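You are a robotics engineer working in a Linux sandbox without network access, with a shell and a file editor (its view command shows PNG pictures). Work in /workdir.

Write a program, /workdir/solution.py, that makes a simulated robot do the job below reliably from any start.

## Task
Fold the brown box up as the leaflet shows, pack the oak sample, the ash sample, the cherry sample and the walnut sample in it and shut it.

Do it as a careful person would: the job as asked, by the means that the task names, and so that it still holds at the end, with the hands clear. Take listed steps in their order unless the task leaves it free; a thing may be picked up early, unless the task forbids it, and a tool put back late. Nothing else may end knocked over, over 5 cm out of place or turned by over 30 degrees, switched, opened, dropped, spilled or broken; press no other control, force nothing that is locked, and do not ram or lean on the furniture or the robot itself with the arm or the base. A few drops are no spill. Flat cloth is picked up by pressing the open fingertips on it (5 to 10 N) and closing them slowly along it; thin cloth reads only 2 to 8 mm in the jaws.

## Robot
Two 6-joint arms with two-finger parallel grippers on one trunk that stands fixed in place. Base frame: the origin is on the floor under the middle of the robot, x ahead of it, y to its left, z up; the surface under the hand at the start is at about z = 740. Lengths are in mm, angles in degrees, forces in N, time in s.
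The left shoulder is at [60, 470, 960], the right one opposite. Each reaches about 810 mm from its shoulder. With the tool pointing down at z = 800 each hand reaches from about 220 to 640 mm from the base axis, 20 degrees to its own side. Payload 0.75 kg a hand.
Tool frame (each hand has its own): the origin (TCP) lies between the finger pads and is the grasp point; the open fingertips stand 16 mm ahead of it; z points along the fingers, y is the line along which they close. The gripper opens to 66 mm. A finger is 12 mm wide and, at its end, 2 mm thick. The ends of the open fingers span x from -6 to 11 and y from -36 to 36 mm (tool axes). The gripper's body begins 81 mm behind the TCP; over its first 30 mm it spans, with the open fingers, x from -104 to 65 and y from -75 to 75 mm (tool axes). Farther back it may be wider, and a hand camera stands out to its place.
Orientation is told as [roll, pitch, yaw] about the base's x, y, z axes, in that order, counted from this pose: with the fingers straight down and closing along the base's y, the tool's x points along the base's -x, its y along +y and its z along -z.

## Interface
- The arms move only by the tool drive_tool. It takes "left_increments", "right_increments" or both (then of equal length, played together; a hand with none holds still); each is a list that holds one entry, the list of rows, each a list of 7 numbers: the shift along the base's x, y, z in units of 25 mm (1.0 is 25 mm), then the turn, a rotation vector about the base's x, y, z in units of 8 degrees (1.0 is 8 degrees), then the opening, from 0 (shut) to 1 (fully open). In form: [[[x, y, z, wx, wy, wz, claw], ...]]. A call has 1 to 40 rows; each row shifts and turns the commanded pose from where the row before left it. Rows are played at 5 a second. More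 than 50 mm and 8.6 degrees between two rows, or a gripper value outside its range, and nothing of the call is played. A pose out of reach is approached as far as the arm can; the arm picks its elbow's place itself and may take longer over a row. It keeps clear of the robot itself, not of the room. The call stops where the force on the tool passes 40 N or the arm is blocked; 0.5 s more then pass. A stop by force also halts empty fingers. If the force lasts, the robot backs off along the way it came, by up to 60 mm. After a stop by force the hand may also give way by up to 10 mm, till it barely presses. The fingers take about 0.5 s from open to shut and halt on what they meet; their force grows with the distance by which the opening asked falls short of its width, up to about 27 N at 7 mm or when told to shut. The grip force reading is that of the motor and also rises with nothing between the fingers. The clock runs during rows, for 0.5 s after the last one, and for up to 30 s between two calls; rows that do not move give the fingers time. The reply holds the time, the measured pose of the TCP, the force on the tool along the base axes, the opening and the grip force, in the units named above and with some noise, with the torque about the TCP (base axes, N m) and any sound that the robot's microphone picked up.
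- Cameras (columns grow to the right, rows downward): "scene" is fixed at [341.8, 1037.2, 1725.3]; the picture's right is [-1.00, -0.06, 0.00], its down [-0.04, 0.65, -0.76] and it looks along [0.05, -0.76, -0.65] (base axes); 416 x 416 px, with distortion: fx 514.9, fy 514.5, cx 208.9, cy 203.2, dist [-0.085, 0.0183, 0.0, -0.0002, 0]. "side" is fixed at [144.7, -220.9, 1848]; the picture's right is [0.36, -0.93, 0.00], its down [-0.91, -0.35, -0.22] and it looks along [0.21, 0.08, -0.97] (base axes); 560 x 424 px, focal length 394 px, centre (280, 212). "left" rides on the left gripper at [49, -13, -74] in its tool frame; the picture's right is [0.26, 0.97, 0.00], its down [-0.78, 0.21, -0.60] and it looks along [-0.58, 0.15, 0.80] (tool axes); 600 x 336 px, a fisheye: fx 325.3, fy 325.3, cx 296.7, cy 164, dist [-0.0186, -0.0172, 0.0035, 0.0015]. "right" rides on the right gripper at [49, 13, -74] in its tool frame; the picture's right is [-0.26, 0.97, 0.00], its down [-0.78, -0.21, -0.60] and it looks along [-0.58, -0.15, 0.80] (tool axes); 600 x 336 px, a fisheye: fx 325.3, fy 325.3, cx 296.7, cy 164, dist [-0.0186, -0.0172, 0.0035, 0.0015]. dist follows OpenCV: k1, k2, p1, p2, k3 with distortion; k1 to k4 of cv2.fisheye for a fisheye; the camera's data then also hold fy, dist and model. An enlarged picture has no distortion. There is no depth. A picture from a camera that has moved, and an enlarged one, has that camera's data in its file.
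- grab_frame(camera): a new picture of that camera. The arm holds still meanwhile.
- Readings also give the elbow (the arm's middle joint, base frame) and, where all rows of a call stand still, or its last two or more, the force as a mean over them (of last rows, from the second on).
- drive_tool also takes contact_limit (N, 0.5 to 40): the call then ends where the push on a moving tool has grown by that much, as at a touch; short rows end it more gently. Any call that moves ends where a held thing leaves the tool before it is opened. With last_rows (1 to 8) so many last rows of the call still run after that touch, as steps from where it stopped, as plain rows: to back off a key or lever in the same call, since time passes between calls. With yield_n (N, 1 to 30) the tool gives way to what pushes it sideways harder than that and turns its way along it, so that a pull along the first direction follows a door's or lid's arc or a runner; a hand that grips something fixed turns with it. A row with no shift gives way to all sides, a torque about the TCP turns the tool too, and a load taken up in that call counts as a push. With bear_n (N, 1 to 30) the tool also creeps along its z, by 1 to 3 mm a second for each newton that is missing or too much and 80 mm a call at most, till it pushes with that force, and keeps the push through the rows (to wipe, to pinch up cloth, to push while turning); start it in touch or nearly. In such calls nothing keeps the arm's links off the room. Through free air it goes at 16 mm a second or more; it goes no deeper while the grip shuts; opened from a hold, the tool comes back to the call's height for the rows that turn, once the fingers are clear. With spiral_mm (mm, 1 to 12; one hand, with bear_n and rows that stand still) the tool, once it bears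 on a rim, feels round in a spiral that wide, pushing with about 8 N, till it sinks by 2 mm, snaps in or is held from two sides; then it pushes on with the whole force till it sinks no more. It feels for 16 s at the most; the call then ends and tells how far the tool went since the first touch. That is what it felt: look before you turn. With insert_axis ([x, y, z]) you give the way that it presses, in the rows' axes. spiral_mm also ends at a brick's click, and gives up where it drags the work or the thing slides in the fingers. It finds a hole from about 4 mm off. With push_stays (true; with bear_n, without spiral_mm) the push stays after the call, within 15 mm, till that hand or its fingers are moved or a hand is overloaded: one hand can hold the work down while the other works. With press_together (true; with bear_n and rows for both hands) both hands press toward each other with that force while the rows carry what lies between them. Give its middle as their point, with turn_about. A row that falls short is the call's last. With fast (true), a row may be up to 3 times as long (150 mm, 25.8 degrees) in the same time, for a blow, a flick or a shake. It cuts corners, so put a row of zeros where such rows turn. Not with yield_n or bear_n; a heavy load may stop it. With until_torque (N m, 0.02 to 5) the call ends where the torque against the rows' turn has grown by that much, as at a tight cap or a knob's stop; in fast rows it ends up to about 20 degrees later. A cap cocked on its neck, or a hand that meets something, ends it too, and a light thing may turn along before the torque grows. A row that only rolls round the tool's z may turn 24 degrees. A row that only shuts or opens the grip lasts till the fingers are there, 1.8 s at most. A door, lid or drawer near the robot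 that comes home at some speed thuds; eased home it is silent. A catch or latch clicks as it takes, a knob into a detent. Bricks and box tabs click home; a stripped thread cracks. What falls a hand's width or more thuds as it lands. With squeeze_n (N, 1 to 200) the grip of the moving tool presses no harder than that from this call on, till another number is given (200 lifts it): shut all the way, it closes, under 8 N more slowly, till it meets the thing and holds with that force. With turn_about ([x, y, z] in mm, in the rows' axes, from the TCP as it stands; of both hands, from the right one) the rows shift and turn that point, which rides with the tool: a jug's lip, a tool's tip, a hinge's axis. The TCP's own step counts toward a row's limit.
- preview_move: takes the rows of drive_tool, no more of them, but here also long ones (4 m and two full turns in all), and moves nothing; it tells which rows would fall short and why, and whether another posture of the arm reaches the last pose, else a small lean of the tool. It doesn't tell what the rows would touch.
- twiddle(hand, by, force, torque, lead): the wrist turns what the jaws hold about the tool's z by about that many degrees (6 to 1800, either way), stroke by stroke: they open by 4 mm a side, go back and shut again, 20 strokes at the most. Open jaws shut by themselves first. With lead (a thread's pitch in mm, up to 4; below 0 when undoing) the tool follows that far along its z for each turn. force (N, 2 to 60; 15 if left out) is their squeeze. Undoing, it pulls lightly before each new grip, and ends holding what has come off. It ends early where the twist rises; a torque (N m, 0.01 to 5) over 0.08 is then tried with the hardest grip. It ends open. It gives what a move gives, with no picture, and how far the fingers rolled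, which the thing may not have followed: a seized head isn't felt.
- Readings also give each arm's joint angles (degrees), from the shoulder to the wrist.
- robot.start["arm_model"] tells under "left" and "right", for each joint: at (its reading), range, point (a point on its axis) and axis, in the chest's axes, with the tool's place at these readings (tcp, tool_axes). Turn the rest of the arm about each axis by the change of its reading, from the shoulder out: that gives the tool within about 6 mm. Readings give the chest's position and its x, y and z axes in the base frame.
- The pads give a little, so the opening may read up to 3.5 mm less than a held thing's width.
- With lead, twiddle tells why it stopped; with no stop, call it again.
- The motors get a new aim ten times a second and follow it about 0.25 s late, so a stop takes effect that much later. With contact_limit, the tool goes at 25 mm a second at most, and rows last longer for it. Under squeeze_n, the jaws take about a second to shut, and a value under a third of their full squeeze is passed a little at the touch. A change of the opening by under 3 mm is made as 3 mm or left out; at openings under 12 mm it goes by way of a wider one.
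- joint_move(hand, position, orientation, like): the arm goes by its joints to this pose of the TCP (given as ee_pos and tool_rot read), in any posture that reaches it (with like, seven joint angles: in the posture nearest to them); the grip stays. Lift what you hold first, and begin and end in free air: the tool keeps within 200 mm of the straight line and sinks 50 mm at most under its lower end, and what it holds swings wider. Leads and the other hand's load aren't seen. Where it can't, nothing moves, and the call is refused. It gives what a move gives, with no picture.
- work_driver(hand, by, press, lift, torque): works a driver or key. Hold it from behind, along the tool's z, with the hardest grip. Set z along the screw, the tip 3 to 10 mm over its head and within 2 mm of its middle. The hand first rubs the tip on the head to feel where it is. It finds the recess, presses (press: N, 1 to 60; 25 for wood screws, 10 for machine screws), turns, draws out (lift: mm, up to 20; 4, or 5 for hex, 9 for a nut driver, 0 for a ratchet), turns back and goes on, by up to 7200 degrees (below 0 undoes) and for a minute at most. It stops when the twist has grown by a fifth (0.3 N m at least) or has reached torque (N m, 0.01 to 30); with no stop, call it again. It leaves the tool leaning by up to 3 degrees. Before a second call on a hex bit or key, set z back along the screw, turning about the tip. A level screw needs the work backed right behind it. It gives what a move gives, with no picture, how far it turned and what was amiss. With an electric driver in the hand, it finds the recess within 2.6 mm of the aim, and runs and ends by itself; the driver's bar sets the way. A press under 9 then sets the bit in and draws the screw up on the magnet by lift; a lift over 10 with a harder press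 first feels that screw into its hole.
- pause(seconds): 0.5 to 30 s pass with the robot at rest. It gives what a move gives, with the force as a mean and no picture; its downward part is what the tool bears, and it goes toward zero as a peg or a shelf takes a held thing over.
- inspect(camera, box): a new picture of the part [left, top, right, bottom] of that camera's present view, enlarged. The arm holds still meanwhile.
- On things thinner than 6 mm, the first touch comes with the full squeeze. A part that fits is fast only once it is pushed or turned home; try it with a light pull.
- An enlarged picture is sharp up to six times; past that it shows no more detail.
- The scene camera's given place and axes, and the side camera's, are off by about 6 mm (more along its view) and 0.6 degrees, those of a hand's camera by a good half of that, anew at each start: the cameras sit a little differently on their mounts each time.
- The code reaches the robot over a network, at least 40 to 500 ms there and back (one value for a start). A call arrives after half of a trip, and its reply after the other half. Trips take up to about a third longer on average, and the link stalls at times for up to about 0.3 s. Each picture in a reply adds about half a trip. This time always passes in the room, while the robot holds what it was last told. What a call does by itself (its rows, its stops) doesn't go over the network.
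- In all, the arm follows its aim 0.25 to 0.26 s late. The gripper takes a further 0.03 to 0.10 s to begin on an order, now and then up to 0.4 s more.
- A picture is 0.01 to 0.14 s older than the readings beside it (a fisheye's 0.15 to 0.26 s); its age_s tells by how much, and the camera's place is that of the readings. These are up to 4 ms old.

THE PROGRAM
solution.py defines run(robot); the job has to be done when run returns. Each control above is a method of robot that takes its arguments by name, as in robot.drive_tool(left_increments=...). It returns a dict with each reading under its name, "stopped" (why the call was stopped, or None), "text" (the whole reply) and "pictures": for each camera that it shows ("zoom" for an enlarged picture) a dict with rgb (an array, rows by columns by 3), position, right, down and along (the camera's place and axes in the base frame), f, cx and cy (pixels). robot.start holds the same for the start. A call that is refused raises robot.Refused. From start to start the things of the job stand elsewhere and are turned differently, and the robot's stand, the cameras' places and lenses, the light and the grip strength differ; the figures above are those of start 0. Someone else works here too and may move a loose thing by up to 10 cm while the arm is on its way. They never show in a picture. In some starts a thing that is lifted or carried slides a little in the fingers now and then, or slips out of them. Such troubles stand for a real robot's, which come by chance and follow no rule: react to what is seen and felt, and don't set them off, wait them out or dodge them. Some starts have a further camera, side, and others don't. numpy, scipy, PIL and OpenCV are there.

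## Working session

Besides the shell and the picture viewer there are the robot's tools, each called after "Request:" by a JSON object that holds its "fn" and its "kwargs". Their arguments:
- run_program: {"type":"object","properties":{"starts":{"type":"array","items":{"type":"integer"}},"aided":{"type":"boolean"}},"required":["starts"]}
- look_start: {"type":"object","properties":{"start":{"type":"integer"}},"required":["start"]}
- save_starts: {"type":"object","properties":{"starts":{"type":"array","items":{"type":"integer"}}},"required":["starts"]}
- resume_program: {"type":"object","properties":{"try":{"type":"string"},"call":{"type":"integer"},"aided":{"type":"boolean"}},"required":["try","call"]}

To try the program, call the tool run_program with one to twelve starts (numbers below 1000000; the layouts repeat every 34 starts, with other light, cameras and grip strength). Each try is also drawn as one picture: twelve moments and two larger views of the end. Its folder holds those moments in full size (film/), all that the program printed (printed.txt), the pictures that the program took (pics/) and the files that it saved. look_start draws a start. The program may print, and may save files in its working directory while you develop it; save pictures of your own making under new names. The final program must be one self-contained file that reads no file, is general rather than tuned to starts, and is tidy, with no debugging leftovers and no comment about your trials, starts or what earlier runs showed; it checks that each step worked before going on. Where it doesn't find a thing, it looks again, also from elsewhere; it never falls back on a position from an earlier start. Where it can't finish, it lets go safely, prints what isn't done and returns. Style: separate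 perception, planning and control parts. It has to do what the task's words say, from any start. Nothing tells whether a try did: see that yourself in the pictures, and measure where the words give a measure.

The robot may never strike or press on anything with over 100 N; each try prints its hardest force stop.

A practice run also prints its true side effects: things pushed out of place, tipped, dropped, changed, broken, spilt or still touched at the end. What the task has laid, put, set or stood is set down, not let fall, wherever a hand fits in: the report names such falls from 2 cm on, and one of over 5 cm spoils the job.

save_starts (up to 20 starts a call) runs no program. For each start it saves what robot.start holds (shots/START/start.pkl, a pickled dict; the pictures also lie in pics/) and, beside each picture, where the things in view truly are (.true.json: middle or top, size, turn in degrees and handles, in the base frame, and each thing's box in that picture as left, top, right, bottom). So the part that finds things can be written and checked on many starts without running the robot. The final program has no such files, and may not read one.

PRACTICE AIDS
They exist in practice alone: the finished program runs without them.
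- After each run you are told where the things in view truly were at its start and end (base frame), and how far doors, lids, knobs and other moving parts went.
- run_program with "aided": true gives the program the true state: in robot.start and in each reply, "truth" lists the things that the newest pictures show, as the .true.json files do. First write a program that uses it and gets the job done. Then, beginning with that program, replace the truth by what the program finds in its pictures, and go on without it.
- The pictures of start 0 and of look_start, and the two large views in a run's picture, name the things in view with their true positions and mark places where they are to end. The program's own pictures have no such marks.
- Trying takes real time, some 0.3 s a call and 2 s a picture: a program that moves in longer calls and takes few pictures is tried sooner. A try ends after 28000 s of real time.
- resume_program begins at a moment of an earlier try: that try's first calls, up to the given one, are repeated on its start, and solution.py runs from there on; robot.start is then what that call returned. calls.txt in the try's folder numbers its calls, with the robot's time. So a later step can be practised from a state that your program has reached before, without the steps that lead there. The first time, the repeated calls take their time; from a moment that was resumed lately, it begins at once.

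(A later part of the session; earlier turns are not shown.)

Request:
{"fn": "run_program", "kwargs": {"starts": [172133,497650,399595,674078,191755,225382,278627,284170,816509,781575,561077,182902], "aided": true}}

```text
start 172133: the program ran to its end; ended at 1050 s after 485 calls; force stops 0; side effects: sb ash was dropped, not set down; ash sample was let fall 6 cm into its place; picture: runs/084_start172133/film.png
truly, at the start (base frame, mm): brown box middle [416.0, -16.0, 741.0], turned 17.0 degrees; oak sample middle [333.0, 480.0, 750.0], turned 0.0 degrees; brown box inside top [416.0, -14.0, 743.0], turned 17.0 degrees; ash sample middle [303.0, -265.0, 750.0], turned -170.0 degrees; cherry sample middle [604.0, 325.0, 750.0], turned 67.0 degrees; walnut sample middle [489.0, -319.0, 750.0], turned 105.0 degrees; brown box left front ear middle [344.0, -161.0, 741.0], turned to -0.0 degrees (shut 90.0, open 0.0); brown box left side middle [310.0, -48.0, 741.0], turned to 0.0 degrees (shut 90.0, open 0.0); brown box lid middle [350.0, 203.0, 741.0], turned to 0.0 degrees (shut 90.0, open 0.0); brown box front wall middle [450.0, -128.0, 741.0], turned to -0.0 degrees (shut 90.0, open 0.0); brown box lid flap middle [320.0, 305.0, 741.0], turned to 0.0 degrees (shut 90.0, open 0.0); brown box right lid wing middle [447.0, 235.0, 741.0], turned to 0.0 degrees (shut 90.0, open 0.0); brown box wall top middle [458.0, -155.0, 741.0], turned to -0.0 degrees (shut 90.0, open 0.0); brown box left lid wing middle [252.0, 176.0, 741.0], turned to 0.0 degrees (shut 90.0, open 0.0); brown box back wall middle [383.0, 96.0, 741.0], turned to -0.0 degrees (shut 90.0, open 0.0); brown box inner wall middle [467.0, -182.0, 741.0], turned to 0.0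 degrees (shut 90.0, open 0.0)
truly, at the end (base frame, mm): brown box middle [407.0, -70.0, 741.0], turned 1.0 degrees; brown box inside top [407.0, -69.0, 743.0], turned 1.0 degrees; cherry sample middle [376.0, -28.0, 753.0], turned -88.0 degrees; walnut sample middle [377.0, -111.0, 753.0], turned 91.0 degrees; brown box wall top middle [409.0, -159.0, 792.0], turned to 90.5 degrees (shut 90.0, open 0.0); brown box front wall middle [409.0, -162.0, 767.0], turned to 89.4 degrees (shut 90.0, open 0.0); brown box inner wall middle [409.0, -155.0, 767.0], turned to 88.7 degrees (shut 90.0, open 0.0); brown box lid flap middle [409.0, -150.0, 765.0], turned to 85.4 degrees (shut 90.0, open 0.0); brown box lid middle [406.0, -63.0, 788.0], turned to 94.3 degrees (shut 90.0, open 0.0); brown box left lid wing middle [328.0, -68.0, 769.0], turned to 101.6 degrees (shut 90.0, open 0.0); brown box right lid wing middle [484.0, -64.0, 769.0], turned to 101.8 degrees (shut 90.0, open 0.0); brown box left side middle [320.0, -72.0, 767.0], turned to 89.6 degrees (shut 90.0, open 0.0); brown box right side middle [493.0, -68.0, 767.0], turned to 89.6 degrees (shut 90.0, open 0.0); brown box back wall middle [404.0, 22.0, 767.0], turned to 87.7 degrees (shut 90.0, open 0.0); leaflet middle [693.0, -1.0, 873.0], turned -80.0 degrees
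truly, parts that move: brown box left front ear turns from 90 (shut) to 0 (open) degrees: -0 at the start, -31.6 to 138.3 on the way, 89.6 at the end; brown box left side turns from 90 (shut) to 0 (open) degrees: 0 at the start, 0 to 147.7 on the way, 89.6 at the end; brown box lid turns from 90 (shut) to 0 (open) degrees: 0 at the start, -0.9 to 94.3 on the way, 94.3 at the end; brown box front wall turns from 90 (shut) to 0 (open) degrees: -0 at the start, -0.2 to 90.5 on the way, 89.4 at the end; brown box lid flap turns from 90 (shut) to 0 (open) degrees: 0 at the start, 0 to 108.2 on the way, 85.4 at the end; brown box right lid wing turns from 90 (shut) to 0 (open) degrees: 0 at the start, 0 to 172 on the way, 101.8 at the end; brown box wall top turns from 90 (shut) to 0 (open) degrees: -0 at the start, -0 to 113.2 on the way, 90.5 at the end; brown box left lid wing turns from 90 (shut) to 0 (open) degrees: 0 at the start, 0 to 172 on the way, 101.6 at the end

start 497650: the program ran to its end; ended at 945 s after 450 calls; force stops 0; side effects: sb oak was dropped, not set down; oak sample was let fall 20 cm into its place; picture: runs/084_start497650/film.png
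truly, at the start (base frame, mm): brown box middle [336.0, -14.0, 741.0], turned 28.0 degrees; oak sample middle [389.0, 420.0, 750.0], turned -113.0 degrees; brown box inside top [336.0, -12.0, 743.0], turned 28.0 degrees; ash sample middle [401.0, -345.0, 750.0], turned 4.0 degrees; cherry sample middle [426.0, 293.0, 750.0], turned -124.0 degrees; walnut sample middle [609.0, -286.0, 750.0], turned -19.0 degrees; brown box left front ear middle [294.0, -170.0, 741.0], turned to -0.0 degrees (shut 90.0, open 0.0); brown box front wall middle [392.0, -117.0, 741.0], turned to -0.0 degrees (shut 90.0, open 0.0); brown box wall top middle [405.0, -142.0, 741.0], turned to -0.0 degrees (shut 90.0, open 0.0); brown box inner wall middle [418.0, -166.0, 741.0], turned to 0.0 degrees (shut 90.0, open 0.0); brown box left side middle [238.0, -67.0, 741.0], turned to 0.0 degrees (shut 90.0, open 0.0); brown box right front ear middle [490.0, -65.0, 741.0], turned to -0.0 degrees (shut 90.0, open 0.0); brown box right back ear middle [379.0, 141.0, 741.0], turned to 0.0 degrees (shut 90.0, open 0.0); brown box right side middle [435.0, 39.0, 741.0], turned to 0.0 degrees (shut 90.0, open 0.0); brown box back wall middle [281.0, 89.0, 741.0], turned to -0.0 degrees (shut 90.0, open 0.0); brown box right lid wing middle [316.0, 238.0, 741.0], turned to 0.0 degrees (shut 90.0, open 0.0)
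truly, at the end (base frame, mm): brown box middle [383.0, -66.0, 745.0], turned 2.0 degrees; oak sample middle [410.0, 143.0, 754.0], turned 90.0 degrees; brown box inside top [383.0, -64.0, 746.0], turned 2.0 degrees; ash sample middle [401.0, -345.0, 750.0], turned 4.0 degrees; cherry sample middle [483.0, 361.0, 750.0], turned 162.0 degrees; walnut sample middle [512.0, -329.0, 750.0], turned 18.0 degrees; brown box lid flap middle [370.0, 261.0, 758.0], turned to 52.6 degrees (shut 90.0, open 0.0); brown box wall top middle [386.0, -153.0, 798.0], turned to 82.9 degrees (shut 90.0, open 0.0); brown box front wall middle [386.0, -157.0, 773.0], turned to 89.5 degrees (shut 90.0, open 0.0); brown box left lid wing middle [296.0, 163.0, 761.0], turned to 101.7 degrees (shut 90.0, open 0.0); brown box inner wall middle [386.0, -150.0, 774.0], turned to 96.2 degrees (shut 90.0, open 0.0); brown box right lid wing middle [452.0, 169.0, 761.0], turned to 102.4 degrees (shut 90.0, open 0.0); brown box lid middle [374.0, 162.0, 742.0], turned to -2.4 degrees (shut 90.0, open 0.0)
truly, parts that move: brown box left front ear turns from 90 (shut) to 0 (open) degrees: -0 at the start, -16.7 to 139.3 on the way, 89.6 at the end; brown box front wall turns from 90 (shut) to 0 (open) degrees: -0 at the start, -0.2 to 90.5 on the way, 89.5 at the end; brown box wall top turns from 90 (shut) to 0 (open) degrees: -0 at the start, -0 to 105.6 on the way, 82.9 at the end; brown box inner wall turns from 90 (shut) to 0 (open) degrees: 0 at the start, 0 to 107.8 on the way, 96.2 at the end; brown box left side turns from 90 (shut) to 0 (open) degrees: 0 at the start, 0 to 142.2 on the way, 88.8 at the end; brown box right front ear turns from 90 (shut) to 0 (open) degrees: -0 at the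 start, -24.6 to 146.9 on the way, 89.6 at the end; brown box right back ear turns from 90 (shut) to 0 (open) degrees: 0 at the start, -24.6 to 150.9 on the way, 86.9 at the end; brown box right side turns from 90 (shut) to 0 (open) degrees: 0 at the start, 0 to 145.1 on the way, 88.8 at the end

start 399595: the program ran to its end; ended at 190 s after 105 calls; force stops 0; side effects: none; picture: runs/084_start399595/film.png
truly, at the start (base frame, mm): brown box middle [364.0, -130.0, 741.0], turned 1.0 degrees; oak sample middle [492.0, 322.0, 750.0], turned 173.0 degrees; brown box inside top [364.0, -128.0, 743.0], turned 1.0 degrees; ash sample middle [328.0, -609.0, 750.0], turned -107.0 degrees; cherry sample middle [625.0, 69.0, 750.0], turned -129.0 degrees; walnut sample middle [361.0, -402.0, 750.0], turned -53.0 degrees; brown box inner wall middle [368.0, -303.0, 741.0], turned to 0.0 degrees (shut 90.0, open 0.0); brown box left lid wing middle [256.0, 99.0, 741.0], turned to 0.0 degrees (shut 90.0, open 0.0); brown box left back ear middle [249.0, -16.0, 741.0], turned to 0.0 degrees (shut 90.0, open 0.0); brown box wall top middle [368.0, -275.0, 741.0], turned to -0.0 degrees (shut 90.0, open 0.0); brown box lid middle [358.0, 99.0, 741.0], turned to 0.0 degrees (shut 90.0, open 0.0); brown box back wall middle [361.0, -13.0, 741.0], turned to -0.0 degrees (shut 90.0, open 0.0); brown box front wall middle [367.0, -246.0, 741.0], turned to -0.0 degrees (shut 90.0, open 0.0); brown box right front ear middle [478.0, -244.0, 741.0], turned to -0.0 degrees (shut 90.0, open 0.0); brown box lid flap middle [355.0, 205.0, 741.0], turned to 0.0 degrees (shut 90.0, open 0.0); brown box right lid wing middle [459.0, 104.0, 741.0], turned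 to 0.0 degrees (shut 90.0, open 0.0)
truly, at the end (base frame, mm): brown box middle [364.0, -130.0, 741.0], turned 1.0 degrees; oak sample middle [485.0, 327.0, 750.0], turned 170.0 degrees; brown box inside top [364.0, -128.0, 743.0], turned 1.0 degrees; ash sample middle [328.0, -609.0, 750.0], turned -107.0 degrees; cherry sample middle [528.0, 187.0, 750.0], turned -131.0 degrees; walnut sample middle [361.0, -402.0, 750.0], turned -53.0 degrees; brown box right lid wing middle [459.0, 104.0, 741.0], turned to 0.0 degrees (shut 90.0, open 0.0); brown box wall top middle [368.0, -275.0, 741.0], turned to -0.0 degrees (shut 90.0, open 0.0); brown box inner wall middle [368.0, -303.0, 741.0], turned to 0.0 degrees (shut 90.0, open 0.0); brown box front wall middle [367.0, -246.0, 741.0], turned to -0.0 degrees (shut 90.0, open 0.0); brown box lid flap middle [355.0, 205.0, 741.0], turned to 0.0 degrees (shut 90.0, open 0.0); brown box left front ear middle [255.0, -250.0, 741.0], turned to -0.0 degrees (shut 90.0, open 0.0); brown box lid middle [358.0, 99.0, 741.0], turned to 0.0 degrees (shut 90.0, open 0.0); brown box right back ear middle [472.0, -11.0, 741.0], turned to 0.0 degrees (shut 90.0, open 0.0); brown box left side middle [252.0, -133.0, 741.0], turned to 0.0 degrees (shut 90.0, open 0.0); brown box right front ear middle [478.0, -244.0, 741.0], turned to -0.0 degrees (shut 90.0, open 0.0)
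truly, parts that move: brown box inner wall turns from 90 (shut) to 0 (open) degrees: 0 at the start, 0 to 0 on the way, 0 at the end; brown box left lid wing turns from 90 (shut) to 0 (open) degrees: 0 at the start, 0 to 0 on the way, 0 at the end; brown box left back ear turns from 90 (shut) to 0 (open) degrees: 0 at the start, 0 to 0 on the way, 0 at the end; brown box wall top turns from 90 (shut) to 0 (open) degrees: -0 at the start, -0 to -0 on the way, -0 at the end; brown box lid turns from 90 (shut) to 0 (open) degrees: 0 at the start, 0 to 0 on the way, 0 at the end; brown box back wall turns from 90 (shut) to 0 (open) degrees: -0 at the start, -0 to -0 on the way, -0 at the end; brown box front wall turns from 90 (shut) to 0 (open) degrees: -0 at the start, -0 to -0 on the way, -0 at the end; brown box right front ear turns from 90 (shut) to 0 (open) degrees: -0 at the start, -0 to -0 on the way, -0 at the end

start 674078: the program ran to its end; ended at 1022 s after 472 calls; force stops 0; side effects: none; picture: runs/084_start674078/film.png
truly, at the start (base frame, mm): brown box middle [392.0, 13.0, 741.0], turned 17.0 degrees; oak sample middle [385.0, 514.0, 750.0], turned 37.0 degrees; brown box inside top [392.0, 15.0, 743.0], turned 17.0 degrees; ash sample middle [534.0, -277.0, 750.0], turned -180.0 degrees; cherry sample middle [556.0, 391.0, 750.0], turned -18.0 degrees; walnut sample middle [650.0, -356.0, 750.0], turned -76.0 degrees; brown box left front ear middle [320.0, -131.0, 741.0], turned to -0.0 degrees (shut 90.0, open 0.0); brown box lid middle [326.0, 232.0, 741.0], turned to 0.0 degrees (shut 90.0, open 0.0); brown box right lid wing middle [423.0, 264.0, 741.0], turned to 0.0 degrees (shut 90.0, open 0.0); brown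 box front wall middle [426.0, -98.0, 741.0], turned to -0.0 degrees (shut 90.0, open 0.0); brown box wall top middle [434.0, -126.0, 741.0], turned to -0.0 degrees (shut 90.0, open 0.0); brown box back wall middle [359.0, 125.0, 741.0], turned to -0.0 degrees (shut 90.0, open 0.0); brown box inner wall middle [442.0, -152.0, 741.0], turned to 0.0 degrees (shut 90.0, open 0.0); brown box left side middle [286.0, -19.0, 741.0], turned to 0.0 degrees (shut 90.0, open 0.0); brown box lid flap middle [296.0, 334.0, 741.0], turned to 0.0 degrees (shut 90.0, open 0.0); brown box left lid wing middle [228.0, 206.0, 741.0], turned to 0.0 degrees (shut 90.0, open 0.0)
truly, at the end (base frame, mm): brown box inside top [405.0, -61.0, 743.0], turned -1.0 degrees; cherry sample middle [374.0, -13.0, 753.0], turned -91.0 degrees; walnut sample middle [370.0, -96.0, 753.0], turned -91.0 degrees; brown box wall top middle [404.0, -152.0, 792.0], turned to 89.7 degrees (shut 90.0, open 0.0); brown box lid flap middle [404.0, -143.0, 768.0], turned to 86.3 degrees (shut 90.0, open 0.0); brown box front wall middle [403.0, -155.0, 767.0], turned to 89.4 degrees (shut 90.0, open 0.0); brown box inner wall middle [404.0, -148.0, 767.0], turned to 89.5 degrees (shut 90.0, open 0.0); brown box lid middle [405.0, -56.0, 790.0], turned to 93.4 degrees (shut 90.0, open 0.0); brown box right lid wing middle [483.0, -60.0, 771.0], turned to 101.7 degrees (shut 90.0, open 0.0); brown box left lid wing middle [326.0, -58.0, 771.0], turned to 97.8 degrees (shut 90.0, open 0.0); brown box left side middle [318.0, -62.0, 767.0], turned to 89.6 degrees (shut 90.0, open 0.0); brown box right side middle [492.0, -64.0, 767.0], turned to 89.6 degrees (shut 90.0, open 0.0); brown box back wall middle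 [407.0, 30.0, 767.0], turned to 87.6 degrees (shut 90.0, open 0.0); leaflet middle [775.0, -21.0, 873.0], turned -87.0 degrees
truly, parts that move: brown box left front ear turns from 90 (shut) to 0 (open) degrees: -0 at the start, -28.4 to 143 on the way, 89.6 at the end; brown box lid turns from 90 (shut) to 0 (open) degrees: 0 at the start, -0.9 to 93.4 on the way, 93.4 at the end; brown box right lid wing turns from 90 (shut) to 0 (open) degrees: 0 at the start, 0 to 172 on the way, 101.7 at the end; brown box front wall turns from 90 (shut) to 0 (open) degrees: -0 at the start, -0.2 to 90.5 on the way, 89.4 at the end; brown box wall top turns from 90 (shut) to 0 (open) degrees: -0 at the start, -0 to 108.8 on the way, 89.7 at the end; brown box back wall turns from 90 (shut) to 0 (open) degrees: -0 at the start, -0.4 to 90.5 on the way, 87.6 at the end; brown box inner wall turns from 90 (shut) to 0 (open) degrees: 0 at the start, -0.3 to 111.3 on the way, 89.5 at the end; brown box left side turns from 90 (shut) to 0 (open) degrees: 0 at the start, 0 to 147 on the way, 89.6 at the end

start 191755: the program ran to its end; ended at 1015 s after 482 calls; force stops 0; side effects: none; picture: runs/084_start191755/film.png
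truly, at the start (base frame, mm): brown box middle [303.0, -35.0, 741.0], turned 14.0 degrees; oak sample middle [498.0, 356.0, 750.0], turned 4.0 degrees; brown box inside top [302.0, -34.0, 743.0], turned 14.0 degrees; ash sample middle [338.0, -299.0, 750.0], turned -54.0 degrees; cherry sample middle [474.0, 227.0, 750.0], turned -148.0 degrees; walnut sample middle [429.0, -270.0, 750.0], turned -65.0 degrees; brown box right back ear middle [382.0, 105.0, 741.0], turned to 0.0 degrees (shut 90.0, open 0.0); brown box back wall middle [274.0, 78.0, 741.0], turned to -0.0 degrees (shut 90.0, open 0.0); brown box front wall middle [332.0, -149.0, 741.0], turned to -0.0 degrees (shut 90.0, open 0.0); brown box wall top middle [339.0, -176.0, 741.0], turned to -0.0 degrees (shut 90.0, open 0.0); brown box right lid wing middle [343.0, 214.0, 741.0], turned to 0.0 degrees (shut 90.0, open 0.0); brown box inner wall middle [346.0, -203.0, 741.0], turned to 0.0 degrees (shut 90.0, open 0.0); brown box lid middle [246.0, 186.0, 741.0], turned to 0.0 degrees (shut 90.0, open 0.0); brown box right side middle [411.0, -8.0, 741.0], turned to 0.0 degrees (shut 90.0, open 0.0); brown box right front ear middle [440.0, -121.0, 741.0], turned to -0.0 degrees (shut 90.0, open 0.0); brown box left front ear middle [224.0, -177.0, 741.0], turned to -0.0 degrees (shut 90.0, open 0.0)
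truly, at the end (base frame, mm): brown box middle [393.0, -74.0, 741.0], turned -1.0 degrees; oak sample middle [423.0, -27.0, 753.0], turned -90.0 degrees; brown box inside top [393.0, -72.0, 743.0], turned -1.0 degrees; ash sample middle [424.0, -114.0, 753.0], turned -90.0 degrees; cherry sample middle [362.0, -28.0, 753.0], turned 89.0 degrees; walnut sample middle [361.0, -113.0, 753.0], turned -91.0 degrees; brown box wall top middle [392.0, -163.0, 792.0], turned to 89.9 degrees (shut 90.0, open 0.0); brown box front wall middle [392.0, -166.0, 767.0], turned to 89.4 degrees (shut 90.0, open 0.0); brown box inner wall middle [392.0, -159.0, 767.0], turned to 89.3 degrees (shut 90.0, open 0.0); brown box lid flap middle [393.0, -154.0, 765.0], turned to 85.4 degrees (shut 90.0, open 0.0); brown box right front ear middle [450.0, -163.0, 767.0], turned to 89.6 degrees (shut 90.0, open 0.0); brown box left front ear middle [335.0, -162.0, 767.0], turned to 89.6 degrees (shut 90.0, open 0.0); brown box lid middle [393.0, -67.0, 788.0], turned to 94.3 degrees (shut 90.0, open 0.0); brown box right lid wing middle [471.0, -70.0, 769.0], turned to 101.8 degrees (shut 90.0, open 0.0); brown box left lid wing middle [315.0, -69.0, 769.0], turned to 101.3 degrees (shut 90.0, open 0.0); brown box right side middle [480.0, -75.0, 767.0], turned to 89.6 degrees (shut 90.0, open 0.0)
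truly, parts that move: brown box right back ear turns from 90 (shut) to 0 (open) degrees: 0 at the start, -51.1 to 150 on the way, 89.5 at the end; brown box back wall turns from 90 (shut) to 0 (open) degrees: -0 at the start, -0.3 to 90.5 on the way, 87.7 at the end; brown box front wall turns from 90 (shut) to 0 (open) degrees: -0 at the start, -0.3 to 90.5 on the way, 89.4 at the end; brown box wall top turns from 90 (shut) to 0 (open) degrees: -0 at the start, -0 to 101.1 on the way, 89.9 at the end; brown box right lid wing turns from 90 (shut) to 0 (open) degrees: 0 at the start, 0 to 172 on the way, 101.8 at the end; brown box inner wall turns from 90 (shut) to 0 (open) degrees: 0 at the start, 0 to 108.5 on the way, 89.3 at the end; brown box lid turns from 90 (shut) to 0 (open) degrees: 0 at the start, -1 to 94.3 on the way, 94.3 at the end; brown box right side turns from 90 (shut) to 0 (open) degrees: 0 at the start, 0 to 152.9 on the way, 89.6 at the end

start 225382: the program ran to its end; ended at 960 s after 442 calls; force stops 0; side effects: none; picture: runs/084_start225382/film.png
truly, at the start (base frame, mm): brown box middle [450.0, -118.0, 741.0], turned 33.0 degrees; oak sample middle [619.0, 347.0, 750.0], turned -23.0 degrees; brown box inside top [449.0, -117.0, 743.0], turned 33.0 degrees; ash sample middle [535.0, -373.0, 750.0], turned 34.0 degrees; cherry sample middle [312.0, 320.0, 750.0], turned 72.0 degrees; walnut sample middle [412.0, -495.0, 750.0], turned 19.0 degrees; brown box lid middle [326.0, 74.0, 741.0], turned to 0.0 degrees (shut 90.0, open 0.0); brown box left front ear middle [421.0, -277.0, 741.0], turned to -0.0 degrees (shut 90.0, open 0.0); brown box wall top middle [529.0, -240.0, 741.0], turned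 to -0.0 degrees (shut 90.0, open 0.0); brown box inner wall middle [544.0, -263.0, 741.0], turned to 0.0 degrees (shut 90.0, open 0.0); brown box right lid wing middle [410.0, 132.0, 741.0], turned to 0.0 degrees (shut 90.0, open 0.0); brown box front wall middle [514.0, -216.0, 741.0], turned to -0.0 degrees (shut 90.0, open 0.0); brown box lid flap middle [268.0, 163.0, 741.0], turned to 0.0 degrees (shut 90.0, open 0.0); brown box back wall middle [387.0, -20.0, 741.0], turned to -0.0 degrees (shut 90.0, open 0.0); brown box left lid wing middle [239.0, 21.0, 741.0], turned to 0.0 degrees (shut 90.0, open 0.0); brown box right back ear middle [481.0, 40.0, 741.0], turned to 0.0 degrees (shut 90.0, open 0.0)
truly, at the end (base frame, mm): brown box middle [402.0, -67.0, 741.0], turned 1.0 degrees; oak sample middle [434.0, -18.0, 753.0], turned -89.0 degrees; brown box inside top [402.0, -65.0, 743.0], turned 1.0 degrees; ash sample middle [432.0, -96.0, 753.0], turned 90.0 degrees; cherry sample middle [370.0, -18.0, 753.0], turned 90.0 degrees; walnut sample middle [369.0, -97.0, 753.0], turned 90.0 degrees; brown box wall top middle [403.0, -155.0, 791.0], turned to 94.7 degrees (shut 90.0, open 0.0); brown box lid flap middle [403.0, -147.0, 768.0], turned to 86.3 degrees (shut 90.0, open 0.0); brown box front wall middle [403.0, -158.0, 767.0], turned to 89.5 degrees (shut 90.0, open 0.0); brown box inner wall middle [403.0, -151.0, 766.0], turned to 84.4 degrees (shut 90.0, open 0.0); brown box right front ear middle [460.0, -154.0, 767.0], turned to 89.6 degrees (shut 90.0, open 0.0); brown box left front ear middle [345.0, -155.0, 767.0], turned to 89.6 degrees (shut 90.0, open 0.0); brown box lid middle [402.0, -59.0, 790.0], turned to 93.4 degrees (shut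 90.0, open 0.0); brown box right lid wing middle [480.0, -62.0, 771.0], turned to 100.7 degrees (shut 90.0, open 0.0); brown box left lid wing middle [323.0, -63.0, 771.0], turned to 99.6 degrees (shut 90.0, open 0.0); brown box right side middle [488.0, -66.0, 767.0], turned to 89.8 degrees (shut 90.0, open 0.0)
truly, parts that move: brown box lid turns from 90 (shut) to 0 (open) degrees: 0 at the start, -1.8 to 93.4 on the way, 93.4 at the end; brown box left front ear turns from 90 (shut) to 0 (open) degrees: -0 at the start, -39.4 to 142.6 on the way, 89.6 at the end; brown box wall top turns from 90 (shut) to 0 (open) degrees: -0 at the start, -0 to 116.7 on the way, 94.7 at the end; brown box inner wall turns from 90 (shut) to 0 (open) degrees: 0 at the start, -1.4 to 107.1 on the way, 84.4 at the end; brown box right lid wing turns from 90 (shut) to 0 (open) degrees: 0 at the start, 0 to 172 on the way, 100.7 at the end; brown box front wall turns from 90 (shut) to 0 (open) degrees: -0 at the start, -0.2 to 90.6 on the way, 89.5 at the end; brown box lid flap turns from 90 (shut) to 0 (open) degrees: 0 at the start, 0 to 107.8 on the way, 86.3 at the end; brown box back wall turns from 90 (shut) to 0 (open) degrees: -0 at the start, -0.2 to 90.5 on the way, 87.6 at the end

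start 278627: the program ran to its end; ended at 1069 s after 491 calls; force stops 0; side effects: none; picture: runs/084_start278627/film.png
truly, at the start (base frame, mm): brown box middle [347.0, -118.0, 741.0], turned -34.0 degrees; oak sample middle [415.0, 281.0, 750.0], turned -150.0 degrees; brown box inside top [348.0, -117.0, 743.0], turned -34.0 degrees; ash sample middle [243.0, -440.0, 750.0], turned -127.0 degrees; cherry sample middle [438.0, 440.0, 750.0], turned 110.0 degrees; walnut sample middle [539.0, -360.0, 750.0], turned 47.0 degrees; brown box left lid wing middle [394.0, 130.0, 741.0], turned to 0.0 degrees (shut 90.0, open 0.0); brown box left back ear middle [320.0, 41.0, 741.0], turned to 0.0 degrees (shut 90.0, open 0.0); brown box right front ear middle [372.0, -278.0, 741.0], turned to -0.0 degrees (shut 90.0, open 0.0); brown box lid middle [476.0, 70.0, 741.0], turned to 0.0 degrees (shut 90.0, open 0.0); brown box back wall middle [413.0, -22.0, 741.0], turned to -0.0 degrees (shut 90.0, open 0.0); brown box right side middle [439.0, -182.0, 741.0], turned to 0.0 degrees (shut 90.0, open 0.0); brown box left side middle [254.0, -55.0, 741.0], turned to 0.0 degrees (shut 90.0, open 0.0); brown box lid flap middle [536.0, 158.0, 741.0], turned to 0.0 degrees (shut 90.0, open 0.0); brown box front wall middle [280.0, -215.0, 741.0], turned to -0.0 degrees (shut 90.0, open 0.0); brown box wall top middle [264.0, -238.0, 741.0], turned to -0.0 degrees (shut 90.0, open 0.0)
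truly, at the end (base frame, mm): brown box middle [398.0, -71.0, 741.0], turned 2.0 degrees; cherry sample middle [365.0, -26.0, 753.0], turned 91.0 degrees; walnut sample middle [366.0, -103.0, 753.0], turned 91.0 degrees; brown box wall top middle [401.0, -160.0, 792.0], turned to 89.5 degrees (shut 90.0, open 0.0); brown box lid flap middle [401.0, -152.0, 771.0], turned to 87.1 degrees (shut 90.0, open 0.0); brown box front wall middle [401.0, -163.0, 767.0], turned to 89.4 degrees (shut 90.0, open 0.0); brown box inner wall middle [401.0, -156.0, 767.0], turned to 89.7 degrees (shut 90.0, open 0.0); brown box lid middle [398.0, -64.0, 791.0], turned to 92.6 degrees (shut 90.0, open 0.0); brown box left lid wing middle [320.0, -70.0, 772.0], turned to 101.4 degrees (shut 90.0, open 0.0); brown box right lid wing middle [476.0, -65.0, 772.0], turned to 102.0 degrees (shut 90.0, open 0.0); brown box left side middle [311.0, -74.0, 767.0], turned to 89.3 degrees (shut 90.0, open 0.0); brown box right side middle [484.0, -69.0, 767.0], turned to 91.2 degrees (shut 90.0, open 0.0); brown box back wall middle [395.0, 21.0, 767.0], turned to 87.5 degrees (shut 90.0, open 0.0); leaflet middle [735.0, -171.0, 873.0], turned -83.0 degrees
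truly, parts that move: brown box left lid wing turns from 90 (shut) to 0 (open) degrees: 0 at the start, 0 to 172 on the way, 101.4 at the end; brown box left back ear turns from 90 (shut) to 0 (open) degrees: 0 at the start, -20.8 to 153.4 on the way, 89.4 at the end; brown box right front ear turns from 90 (shut) to 0 (open) degrees: -0 at the start, -18.8 to 147.4 on the way, 89.6 at the end; brown box lid turns from 90 (shut) to 0 (open) degrees: 0 at the start, -1 to 92.6 on the way, 92.6 at the end; brown box back wall turns from 90 (shut) to 0 (open) degrees: -0 at the start, -0.3 to 90.5 on the way, 87.5 at the end; brown box right side turns from 90 (shut) to 0 (open) degrees: 0 at the start, 0 to 143.1 on the way, 91.2 at the end; brown box left side turns from 90 (shut) to 0 (open) degrees: 0 at the start, 0 to 143.7 on the way, 89.3 at the end; brown box lid flap turns from 90 (shut) to 0 (open) degrees: 0 at the start, 0 to 111.7 on the way, 87.1 at the end

start 284170: the program ran to its end; ended at 1140 s after 471 calls; force stops 0; side effects: none; picture: runs/084_start284170/film.png
truly, at the start (base frame, mm): brown box middle [440.0, 14.0, 741.0], turned -170.0 degrees; oak sample middle [307.0, 247.0, 750.0], turned -8.0 degrees; brown box inside top [441.0, 12.0, 743.0], turned -170.0 degrees; ash sample middle [484.0, -466.0, 750.0], turned 29.0 degrees; cherry sample middle [496.0, 326.0, 750.0], turned -113.0 degrees; walnut sample middle [311.0, -475.0, 750.0], turned -152.0 degrees; brown box front wall middle [419.0, 129.0, 741.0], turned to -0.0 degrees (shut 90.0, open 0.0); brown box wall top middle [414.0, 157.0, 741.0], turned to -0.0 degrees (shut 90.0, open 0.0); brown box inner wall middle [409.0, 184.0, 741.0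], turned to 0.0 degrees (shut 90.0, open 0.0); brown box right front ear middle [310.0, 109.0, 741.0], turned to -0.0 degrees (shut 90.0, open 0.0); brown box left front ear middle [529.0, 149.0, 741.0], turned to -0.0 degrees (shut 90.0, open 0.0); brown box right lid wing middle [382.0, -232.0, 741.0], turned to 0.0 degrees (shut 90.0, open 0.0); brown box right side middle [330.0, -6.0, 741.0], turned to 0.0 degrees (shut 90.0, open 0.0); brown box lid middle [481.0, -211.0, 741.0], turned to 0.0 degrees (shut 90.0, open 0.0); brown box right back ear middle [351.0, -121.0, 741.0], turned to 0.0 degrees (shut 90.0, open 0.0); brown box left side middle [550.0, 34.0, 741.0], turned to 0.0 degrees (shut 90.0, open 0.0)
truly, at the end (base frame, mm): brown box middle [399.0, 65.0, 741.0], turned 178.0 degrees; oak sample middle [429.0, 98.0, 753.0], turned -91.0 degrees; brown box inside top [398.0, 63.0, 743.0], turned 178.0 degrees; cherry sample middle [364.0, 99.0, 753.0], turned 88.0 degrees; walnut sample middle [367.0, 21.0, 753.0], turned 88.0 degrees; brown box wall top middle [402.0, 153.0, 792.0], turned to 90.4 degrees (shut 90.0, open 0.0); brown box lid flap middle [401.0, 145.0, 768.0], turned to 86.5 degrees (shut 90.0, open 0.0); brown box front wall middle [402.0, 156.0, 767.0], turned to 89.4 degrees (shut 90.0, open 0.0); brown box inner wall middle [401.0, 149.0, 767.0], turned to 88.8 degrees (shut 90.0, open 0.0); brown box right front ear middle [344.0, 155.0, 767.0], turned to 89.6 degrees (shut 90.0, open 0.0); brown box left front ear middle [459.0, 151.0, 767.0], turned to 89.6 degrees (shut 90.0, open 0.0); brown box lid middle [398.0, 58.0, 790.0], turned to 93.2 degrees (shut 90.0, open 0.0); brown box right lid wing middle [320.0, 63.0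, 771.0], turned to 100.9 degrees (shut 90.0, open 0.0); brown box left lid wing middle [476.0, 58.0, 771.0], turned to 102.2 degrees (shut 90.0, open 0.0); brown box right side middle [312.0, 68.0, 767.0], turned to 89.4 degrees (shut 90.0, open 0.0); brown box left side middle [485.0, 62.0, 767.0], turned to 90.0 degrees (shut 90.0, open 0.0)
truly, parts that move: brown box front wall turns from 90 (shut) to 0 (open) degrees: -0 at the start, -0.2 to 90.5 on the way, 89.4 at the end; brown box wall top turns from 90 (shut) to 0 (open) degrees: -0 at the start, -0 to 105.3 on the way, 90.4 at the end; brown box inner wall turns from 90 (shut) to 0 (open) degrees: 0 at the start, -0.2 to 107.2 on the way, 88.8 at the end; brown box right front ear turns from 90 (shut) to 0 (open) degrees: -0 at the start, -26.4 to 139.3 on the way, 89.6 at the end; brown box left front ear turns from 90 (shut) to 0 (open) degrees: -0 at the start, -66.1 to 149.4 on the way, 89.6 at the end; brown box right lid wing turns from 90 (shut) to 0 (open) degrees: 0 at the start, 0 to 170.6 on the way, 100.9 at the end; brown box right side turns from 90 (shut) to 0 (open) degrees: 0 at the start, 0 to 145.7 on the way, 89.4 at the end; brown box lid turns from 90 (shut) to 0 (open) degrees: 0 at the start, -1.1 to 93.2 on the way, 93.2 at the end

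start 816509: the program ran to its end; ended at 732 s after 338 calls; force stops 4, the hardest at 51 N; side effects: none; picture: runs/084_start816509/film.png
truly, at the start (base frame, mm): brown box middle [364.0, -117.0, 741.0], turned 5.0 degrees; oak sample middle [235.0, 305.0, 750.0], turned 142.0 degrees; brown box inside top [364.0, -116.0, 743.0], turned 5.0 degrees; ash sample middle [291.0, -445.0, 750.0], turned 150.0 degrees; cherry sample middle [386.0, 359.0, 750.0], turned -78.0 degrees; walnut sample middle [497.0, -462.0, 750.0], turned -22.0 degrees; brown box lid middle [343.0, 110.0, 741.0], turned to 0.0 degrees (shut 90.0, open 0.0); brown box back wall middle [353.0, -1.0, 741.0], turned to -0.0 degrees (shut 90.0, open 0.0); brown box left lid wing middle [241.0, 104.0, 741.0], turned to 0.0 degrees (shut 90.0, open 0.0); brown box right lid wing middle [444.0, 123.0, 741.0], turned to 0.0 degrees (shut 90.0, open 0.0); brown box lid flap middle [333.0, 217.0, 741.0], turned to 0.0 degrees (shut 90.0, open 0.0); brown box left back ear middle [242.0, -12.0, 741.0], turned to 0.0 degrees (shut 90.0, open 0.0); brown box right back ear middle [464.0, 9.0, 741.0], turned to 0.0 degrees (shut 90.0, open 0.0); brown box front wall middle [375.0, -234.0, 741.0], turned to -0.0 degrees (shut 90.0, open 0.0); brown box wall top middle [377.0, -262.0, 741.0], turned to -0.0 degrees (shut 90.0, open 0.0); brown box inner wall middle [380.0, -290.0, 741.0], turned to 0.0 degrees (shut 90.0, open 0.0)
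truly, at the end (base frame, mm): brown box middle [413.0, -66.0, 742.0], turned 1.0 degrees; oak sample middle [483.0, 359.0, 750.0], turned 165.0 degrees; brown box inside top [413.0, -64.0, 743.0], turned 1.0 degrees; ash sample middle [291.0, -445.0, 750.0], turned 150.0 degrees; cherry sample middle [388.0, 372.0, 750.0], turned -87.0 degrees; walnut sample middle [497.0, -462.0, 750.0], turned -22.0 degrees; brown box wall top middle [415.0, -155.0, 791.0], turned to 90.8 degrees (shut 90.0, open 0.0); brown box inner wall middle [415.0, -151.0, 767.0], turned to 88.4 degrees (shut 90.0, open 0.0); brown box front wall middle [415.0, -158.0, 767.0], turned to 89.4 degrees (shut 90.0, open 0.0); brown box left front ear middle [357.0, -156.0, 767.0], turned to 89.6 degrees (shut 90.0, open 0.0); brown box right front ear middle [472.0, -153.0, 767.0], turned to 89.6 degrees (shut 90.0, open 0.0); brown box back wall middle [410.0, 51.0, 742.0], turned to -0.1 degrees (shut 90.0, open 0.0); brown box left back ear middle [319.0, 48.0, 767.0], turned to -9.8 degrees (shut 90.0, open 0.0); brown box right back ear middle [504.0, 51.0, 766.0], turned to -13.8 degrees (shut 90.0, open 0.0); brown box left side middle [326.0, -68.0, 767.0], turned to 89.4 degrees (shut 90.0, open 0.0); brown box right side middle [500.0, -64.0, 767.0], turned to 89.4 degrees (shut 90.0, open 0.0)
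truly, parts that move: brown box lid turns from 90 (shut) to 0 (open) degrees: 0 at the start, -0.6 to 0 on the way, -0.1 at the end; brown box back wall turns from 90 (shut) to 0 (open) degrees: -0 at the start, -0.1 to 0.9 on the way, -0.1 at the end; brown box left lid wing turns from 90 (shut) to 0 (open) degrees: 0 at the start, 0 to 0.4 on the way, 0.3 at the end; brown box right lid wing turns from 90 (shut) to 0 (open) degrees: 0 at the start, 0 to 0.3 on the way, 0.2 at the end; brown box lid flap turns from 90 (shut) to 0 (open) degrees: 0 at the start, 0 to 0.3 on the way, 0.2 at the end; brown box left back ear turns from 90 (shut) to 0 (open) degrees: 0 at the start, -25.2 to 0.2 on the way, -9.8 at the end; brown box right back ear turns from 90 (shut) to 0 (open) degrees: 0 at the start, -32.4 to 0.1 on the way, -13.8 at the end; brown box front wall turns from 90 (shut) to 0 (open) degrees: -0 at the start, -0.2 to 90.5 on the way, 89.4 at the end

start 781575: the program ran to its end; ended at 769 s after 387 calls; force stops 0; side effects: none; picture: runs/084_start781575/film.png
truly, at the start (base frame, mm): brown box middle [338.0, -18.0, 741.0], turned 167.0 degrees; oak sample middle [486.0, 413.0, 750.0], turned 109.0 degrees; brown box inside top [337.0, -19.0, 743.0], turned 167.0 degrees; ash sample middle [461.0, -334.0, 750.0], turned -145.0 degrees; cherry sample middle [246.0, 212.0, 750.0], turned 1.0 degrees; walnut sample middle [447.0, -457.0, 750.0], turned 121.0 degrees; brown box inner wall middle [376.0, 151.0, 741.0], turned to 0.0 degrees (shut 90.0, open 0.0); brown box wall top middle [370.0, 124.0, 741.0], turned to -0.0 degrees (shut 90.0, open 0.0); brown box front wall middle [363.0, 96.0, 741.0], turned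 to -0.0 degrees (shut 90.0, open 0.0); brown box left front ear middle [472.0, 72.0, 741.0], turned to -0.0 degrees (shut 90.0, open 0.0); brown box right front ear middle [255.0, 122.0, 741.0], turned to -0.0 degrees (shut 90.0, open 0.0); brown box left lid wing middle [386.0, -266.0, 741.0], turned to 0.0 degrees (shut 90.0, open 0.0); brown box left back ear middle [421.0, -156.0, 741.0], turned to 0.0 degrees (shut 90.0, open 0.0); brown box left side middle [447.0, -42.0, 741.0], turned to 0.0 degrees (shut 90.0, open 0.0); brown box right side middle [229.0, 7.0, 741.0], turned to 0.0 degrees (shut 90.0, open 0.0); brown box lid middle [287.0, -240.0, 741.0], turned to 0.0 degrees (shut 90.0, open 0.0)
truly, at the end (base frame, mm): brown box middle [406.0, 80.0, 741.0], turned -177.0 degrees; oak sample middle [486.0, 413.0, 750.0], turned 109.0 degrees; brown box inside top [407.0, 78.0, 743.0], turned -177.0 degrees; ash sample middle [492.0, -351.0, 750.0], turned -165.0 degrees; cherry sample middle [399.0, 372.0, 750.0], turned -16.0 degrees; walnut sample middle [447.0, -457.0, 750.0], turned 121.0 degrees; brown box wall top middle [402.0, 168.0, 792.0], turned to 90.5 degrees (shut 90.0, open 0.0); brown box front wall middle [402.0, 172.0, 767.0], turned to 89.4 degrees (shut 90.0, open 0.0); brown box inner wall middle [403.0, 165.0, 767.0], turned to 88.6 degrees (shut 90.0, open 0.0); brown box left front ear middle [460.0, 171.0, 767.0], turned to 89.6 degrees (shut 90.0, open 0.0); brown box right front ear middle [345.0, 166.0, 767.0], turned to 89.6 degrees (shut 90.0, open 0.0); brown box left side middle [493.0, 84.0, 767.0], turned to 89.7 degrees (shut 90.0, open 0.0); brown box right side middle [320.0, 76.0, 767.0], turned to 89.6 degrees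 (shut 90.0, open 0.0); brown box left back ear middle [469.0, -6.0, 767.0], turned to 87.8 degrees (shut 90.0, open 0.0); brown box right lid wing middle [338.0, -155.0, 761.0], turned to 97.4 degrees (shut 90.0, open 0.0); brown box lid flap middle [422.0, -245.0, 759.0], turned to 58.5 degrees (shut 90.0, open 0.0)
truly, parts that move: brown box inner wall turns from 90 (shut) to 0 (open) degrees: 0 at the start, -0.3 to 110.6 on the way, 88.6 at the end; brown box wall top turns from 90 (shut) to 0 (open) degrees: -0 at the start, -0 to 108.1 on the way, 90.5 at the end; brown box front wall turns from 90 (shut) to 0 (open) degrees: -0 at the start, -0.2 to 90.5 on the way, 89.4 at the end; brown box left front ear turns from 90 (shut) to 0 (open) degrees: -0 at the start, -42.6 to 149.2 on the way, 89.6 at the end; brown box right front ear turns from 90 (shut) to 0 (open) degrees: -0 at the start, -17.1 to 141.3 on the way, 89.6 at the end; brown box left lid wing turns from 90 (shut) to 0 (open) degrees: 0 at the start, 0 to 172 on the way, 102 at the end; brown box left back ear turns from 90 (shut) to 0 (open) degrees: 0 at the start, -42.5 to 151.6 on the way, 87.8 at the end; brown box left side turns from 90 (shut) to 0 (open) degrees: 0 at the start, 0 to 150.5 on the way, 89.7 at the end

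start 561077: the program ran to its end; ended at 990 s after 486 calls; force stops 0; side effects: none; picture: runs/084_start561077/film.png
truly, at the start (base frame, mm): brown box middle [366.0, -12.0, 741.0], turned -4.0 degrees; oak sample middle [249.0, 384.0, 750.0], turned 12.0 degrees; brown box inside top [366.0, -10.0, 743.0], turned -4.0 degrees; ash sample middle [355.0, -348.0, 750.0], turned 64.0 degrees; cherry sample middle [621.0, 335.0, 750.0], turned -127.0 degrees; walnut sample middle [545.0, -318.0, 750.0], turned -18.0 degrees; brown box lid middle [383.0, 216.0, 741.0], turned to 0.0 degrees (shut 90.0, open 0.0); brown box back wall middle [375.0, 105.0, 741.0], turned to -0.0 degrees (shut 90.0, open 0.0); brown box left lid wing middle [282.0, 227.0, 741.0], turned to 0.0 degrees (shut 90.0, open 0.0); brown box right lid wing middle [485.0, 212.0, 741.0], turned to 0.0 degrees (shut 90.0, open 0.0); brown box left back ear middle [263.0, 113.0, 741.0], turned to 0.0 degrees (shut 90.0, open 0.0); brown box lid flap middle [391.0, 323.0, 741.0], turned to 0.0 degrees (shut 90.0, open 0.0); brown box right back ear middle [486.0, 96.0, 741.0], turned to 0.0 degrees (shut 90.0, open 0.0); brown box left front ear middle [246.0, -121.0, 741.0], turned to -0.0 degrees (shut 90.0, open 0.0); brown box left side middle [255.0, -3.0, 741.0], turned to 0.0 degrees (shut 90.0, open 0.0); brown box right side middle [477.0, -20.0, 741.0], turned to 0.0 degrees (shut 90.0, open 0.0)
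truly, at the end (base frame, mm): brown box middle [421.0, 92.0, 741.0], turned -51.0 degrees; oak sample middle [468.0, 81.0, 753.0], turned 39.0 degrees; brown box inside top [422.0, 93.0, 743.0], turned -51.0 degrees; ash sample middle [431.0, 20.0, 753.0], turned 39.0 degrees; cherry sample middle [425.0, 132.0, 753.0], turned 43.0 degrees; walnut sample middle [379.0, 83.0, 753.0], turned 42.0 degrees; brown box left lid wing middle [497.0, 253.0, 844.0], turned to 102.3 degrees (shut 90.0, open 0.0); brown box lid flap middle [579.0, 220.0, 929.0], turned to 53.8 degrees (shut 90.0, open 0.0); brown box left side middle [366.0, 159.0, 767.0], turned to 89.0 degrees (shut 90.0, open 0.0); brown box left back ear middle [452.0, 193.0, 767.0], turned to 89.7 degrees (shut 90.0, open 0.0); brown box lid middle [558.0, 203.0, 833.0], turned to 50.0 degrees (shut 90.0, open 0.0); brown box wall top middle [352.0, 36.0, 792.0], turned to 87.9 degrees (shut 90.0, open 0.0); brown box front wall middle [349.0, 34.0, 767.0], turned to 89.4 degrees (shut 90.0, open 0.0); brown box inner wall middle [355.0, 38.0, 767.0], turned to 91.3 degrees (shut 90.0, open 0.0); brown box right side middle [475.0, 24.0, 767.0], turned to 89.2 degrees (shut 90.0, open 0.0); brown box right lid wing middle [595.0, 132.0, 844.0], turned to 102.6 degrees (shut 90.0, open 0.0)
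truly, parts that move: brown box lid turns from 90 (shut) to 0 (open) degrees: 0 at the start, -1.5 to 95.1 on the way, 50 at the end; brown box back wall turns from 90 (shut) to 0 (open) degrees: -0 at the start, -0.3 to 90.5 on the way, 14.9 at the end; brown box left lid wing turns from 90 (shut) to 0 (open) degrees: 0 at the start, 0 to 172 on the way, 102.3 at the end; brown box right lid wing turns from 90 (shut) to 0 (open) degrees: 0 at the start, 0 to 172 on the way, 102.6 at the end; brown box left back ear turns from 90 (shut) to 0 (open) degrees: 0 at the start, -27.9 to 154.3 on the way, 89.7 at the end; brown box lid flap turns from 90 (shut) to 0 (open) degrees: 0 at the start, -13.3 to 101.4 on the way, 53.8 at the end; brown box right back ear turns from 90 (shut) to 0 (open) degrees: 0 at the start, -36.4 to 155.8 on the way, 115.6 at the end; brown box left front ear turns from 90 (shut) to 0 (open) degrees: -0 at the start, -27.9 to 138.7 on the way, 89.6 at the end

start 182902: the program ran to its end; ended at 939 s after 467 calls; force stops 0; side effects: none; picture: runs/084_start182902/film.png
truly, at the start (base frame, mm): brown box middle [340.0, -103.0, 741.0], turned -12.0 degrees; oak sample middle [594.0, 124.0, 750.0], turned 124.0 degrees; brown box inside top [340.0, -101.0, 743.0], turned -12.0 degrees; ash sample middle [544.0, -293.0, 750.0], turned -76.0 degrees; cherry sample middle [605.0, 392.0, 750.0], turned -151.0 degrees; walnut sample middle [423.0, -435.0, 750.0], turned 93.0 degrees; brown box lid middle [386.0, 121.0, 741.0], turned to 0.0 degrees (shut 90.0, open 0.0); brown box left lid wing middle [287.0, 144.0, 741.0], turned to 0.0 degrees (shut 90.0, open 0.0); brown box back wall middle [363.0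, 12.0, 741.0], turned to -0.0 degrees (shut 90.0, open 0.0); brown box left back ear middle [254.0, 33.0, 741.0], turned to 0.0 degrees (shut 90.0, open 0.0); brown box right lid wing middle [486.0, 104.0, 741.0], turned to 0.0 degrees (shut 90.0, open 0.0); brown box lid flap middle [407.0, 226.0, 741.0], turned to 0.0 degrees (shut 90.0, open 0.0); brown box front wall middle [316.0, -217.0, 741.0], turned to -0.0 degrees (shut 90.0, open 0.0); brown box right front ear middle [426.0, -240.0, 741.0], turned to -0.0 degrees (shut 90.0, open 0.0); brown box wall top middle [311.0, -245.0, 741.0], turned to -0.0 degrees (shut 90.0, open 0.0); brown box right back ear middle [472.0, -11.0, 741.0], turned to 0.0 degrees (shut 90.0, open 0.0)
truly, at the end (base frame, mm): brown box middle [402.0, -59.0, 741.0], turned -1.0 degrees; cherry sample middle [369.0, -89.0, 753.0], turned 89.0 degrees; walnut sample middle [371.0, -8.0, 753.0], turned 89.0 degrees; brown box wall top middle [400.0, -147.0, 792.0], turned to 90.1 degrees (shut 90.0, open 0.0); brown box front wall middle [400.0, -150.0, 767.0], turned to 89.4 degrees (shut 90.0, open 0.0); brown box lid flap middle [400.0, -139.0, 768.0], turned to 86.3 degrees (shut 90.0, open 0.0); brown box inner wall middle [400.0, -143.0, 767.0], turned to 89.0 degrees (shut 90.0, open 0.0); brown box lid middle [402.0, -52.0, 790.0], turned to 93.4 degrees (shut 90.0, open 0.0); brown box right lid wing middle [480.0, -56.0, 771.0], turned to 100.4 degrees (shut 90.0, open 0.0); brown box left lid wing middle [323.0, -53.0, 771.0], turned to 99.5 degrees (shut 90.0, open 0.0); brown box right side middle [488.0, -60.0, 767.0], turned to 89.8 degrees (shut 90.0, open 0.0); brown box left side middle [315.0, -57.0, 767.0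], turned to 89.4 degrees (shut 90.0, open 0.0); brown box back wall middle [403.0, 34.0, 767.0], turned to 87.6 degrees (shut 90.0, open 0.0); leaflet middle [785.0, -51.0, 873.0], turned -93.0 degrees
truly, parts that move: brown box lid turns from 90 (shut) to 0 (open) degrees: 0 at the start, -1.3 to 93.4 on the way, 93.4 at the end; brown box left lid wing turns from 90 (shut) to 0 (open) degrees: 0 at the start, 0 to 169.8 on the way, 99.5 at the end; brown box back wall turns from 90 (shut) to 0 (open) degrees: -0 at the start, -0.2 to 90.5 on the way, 87.6 at the end; brown box left back ear turns from 90 (shut) to 0 (open) degrees: 0 at the start, -18.8 to 154.2 on the way, 89.4 at the end; brown box right lid wing turns from 90 (shut) to 0 (open) degrees: 0 at the start, 0 to 172 on the way, 100.4 at the end; brown box lid flap turns from 90 (shut) to 0 (open) degrees: 0 at the start, 0 to 109.7 on the way, 86.3 at the end; brown box front wall turns from 90 (shut) to 0 (open) degrees: -0 at the start, -0.2 to 90.5 on the way, 89.4 at the end; brown box right front ear turns from 90 (shut) to 0 (open) degrees: -0 at the start, -67.7 to 146.2 on the way, 89.6 at the end
```

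```bash
cd /workdir; for d in runs/084_*; do echo "## $d"; grep -E "INJECT|While|FAILED|Traceback|Error|STOP|Only" $d/out.txt | cut -c1-150 | grep -v "held thing" ; done; cat log.sh
```

```text
## runs/084_start172133
INJECT slip (17, 'pack<attempt')
INJECT slip (18, 'stow<pack')
## runs/084_start182902
INJECT wrong box
INJECT slip (1, 'put<park')
INJECT slip (19, 'stow<pack', 2)
## runs/084_start191755
INJECT move
While folding the far wing: the box has moved.
## runs/084_start225382
## runs/084_start278627
INJECT move
While packing the ash sample: the box has moved.
## runs/084_start284170
INJECT move
While shutting the box: the box has moved.
## runs/084_start399595
INJECT shift oak
While making room: something is in the sample's way.
While making room: something is in the sample's way.
While making room: something is in the sample's way.
FAILED 1 making room
## runs/084_start497650
INJECT slip (17, 'stow<pack')
While packing the oak sample: the box has moved.
While packing the oak sample: the oak sample is not to be seen.
While packing the oak sample: the oak sample is not to be seen.
FAILED 17 packing the oak sample
## runs/084_start561077
INJECT abort (22, 'lower_lid<shut', 1)
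While shutting the box: injected.
While shutting the box: the box is not to be seen.
While shutting the box: the box is not to be seen.
FAILED 22 shutting the box
## runs/084_start674078
INJECT move
While folding the far front ear: the box has moved.
## runs/084_start781575
INJECT abort (9, 'roll_front<attempt', 10)
While rolling the front wall over: injected.
INJECT abort (11, 'sweep<fold_up', 2)
While folding the far wing: injected.
INJECT abort (14, 'fold_ear<fold_back_ear', 2)
While folding the far back ear: injected.
While folding the far back ear: the right hand cannot reach [526. -43. 833.].
While folding the far back ear: the right hand cannot reach [524. -42. 833.].
FAILED 14 folding the far back ear
## runs/084_start816509
INJECT abort (3, 'sweep<fold_up', 2)
While raising the far side: injected.
INJECT abort (8, 'curl_front<attempt', 7)
While curling the inner wall: injected.
INJECT abort (9, 'pinch_roll<roll_front', 4)
While rolling the front wall over: injected.
STOP stopped in row 3 (right hand): the force on the tool passed its limit at 40 N (the readings are from after the stop); the commanded pose is now t
While rolling the front wall over: the front stays at only 75 degrees.
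STOP stopped in row 9 (right hand): the force on the tool passed its limit at 47 N (the readings are from after the stop); the commanded pose is now t
While locking its tabs: stopped in row 9 (right hand): the force on the tool passed its limit at 47 N (the readings are from after the stop); the comm
STOP stopped in row 9 (right hand): the force on the tool passed its limit at 50 N (the readings are from after the stop); the commanded pose is now t
While locking its tabs: stopped in row 9 (right hand): the force on the tool passed its limit at 50 N (the readings are from after the stop); the comm
STOP stopped in row 9 (right hand): the force on the tool passed its limit at 51 N (the readings are from after the stop); the commanded pose is now t
While locking its tabs: stopped in row 9 (right hand): the force on the tool passed its limit at 51 N (the readings are from after the stop); the comm
FAILED 10 locking its tabs
# log.sh RUN START FROM TO [exclude]
awk -v a=$3 -v b=$4 '/^== /{s=$2} s>=a&&s<=b' /workdir/runs/$(printf %03d $1)_start$2/out.txt | grep -v "${5:-^xxx}" | sed 's/\b[lr]s=\(89\|90\)//g; s/\b[lr]fe=\(89\|90\)//g; s/\b[lr]be=-\?[0-3]\b//g; s/  */ /g; s/\[ /[/g' | cut -c1-${W:-170}
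```

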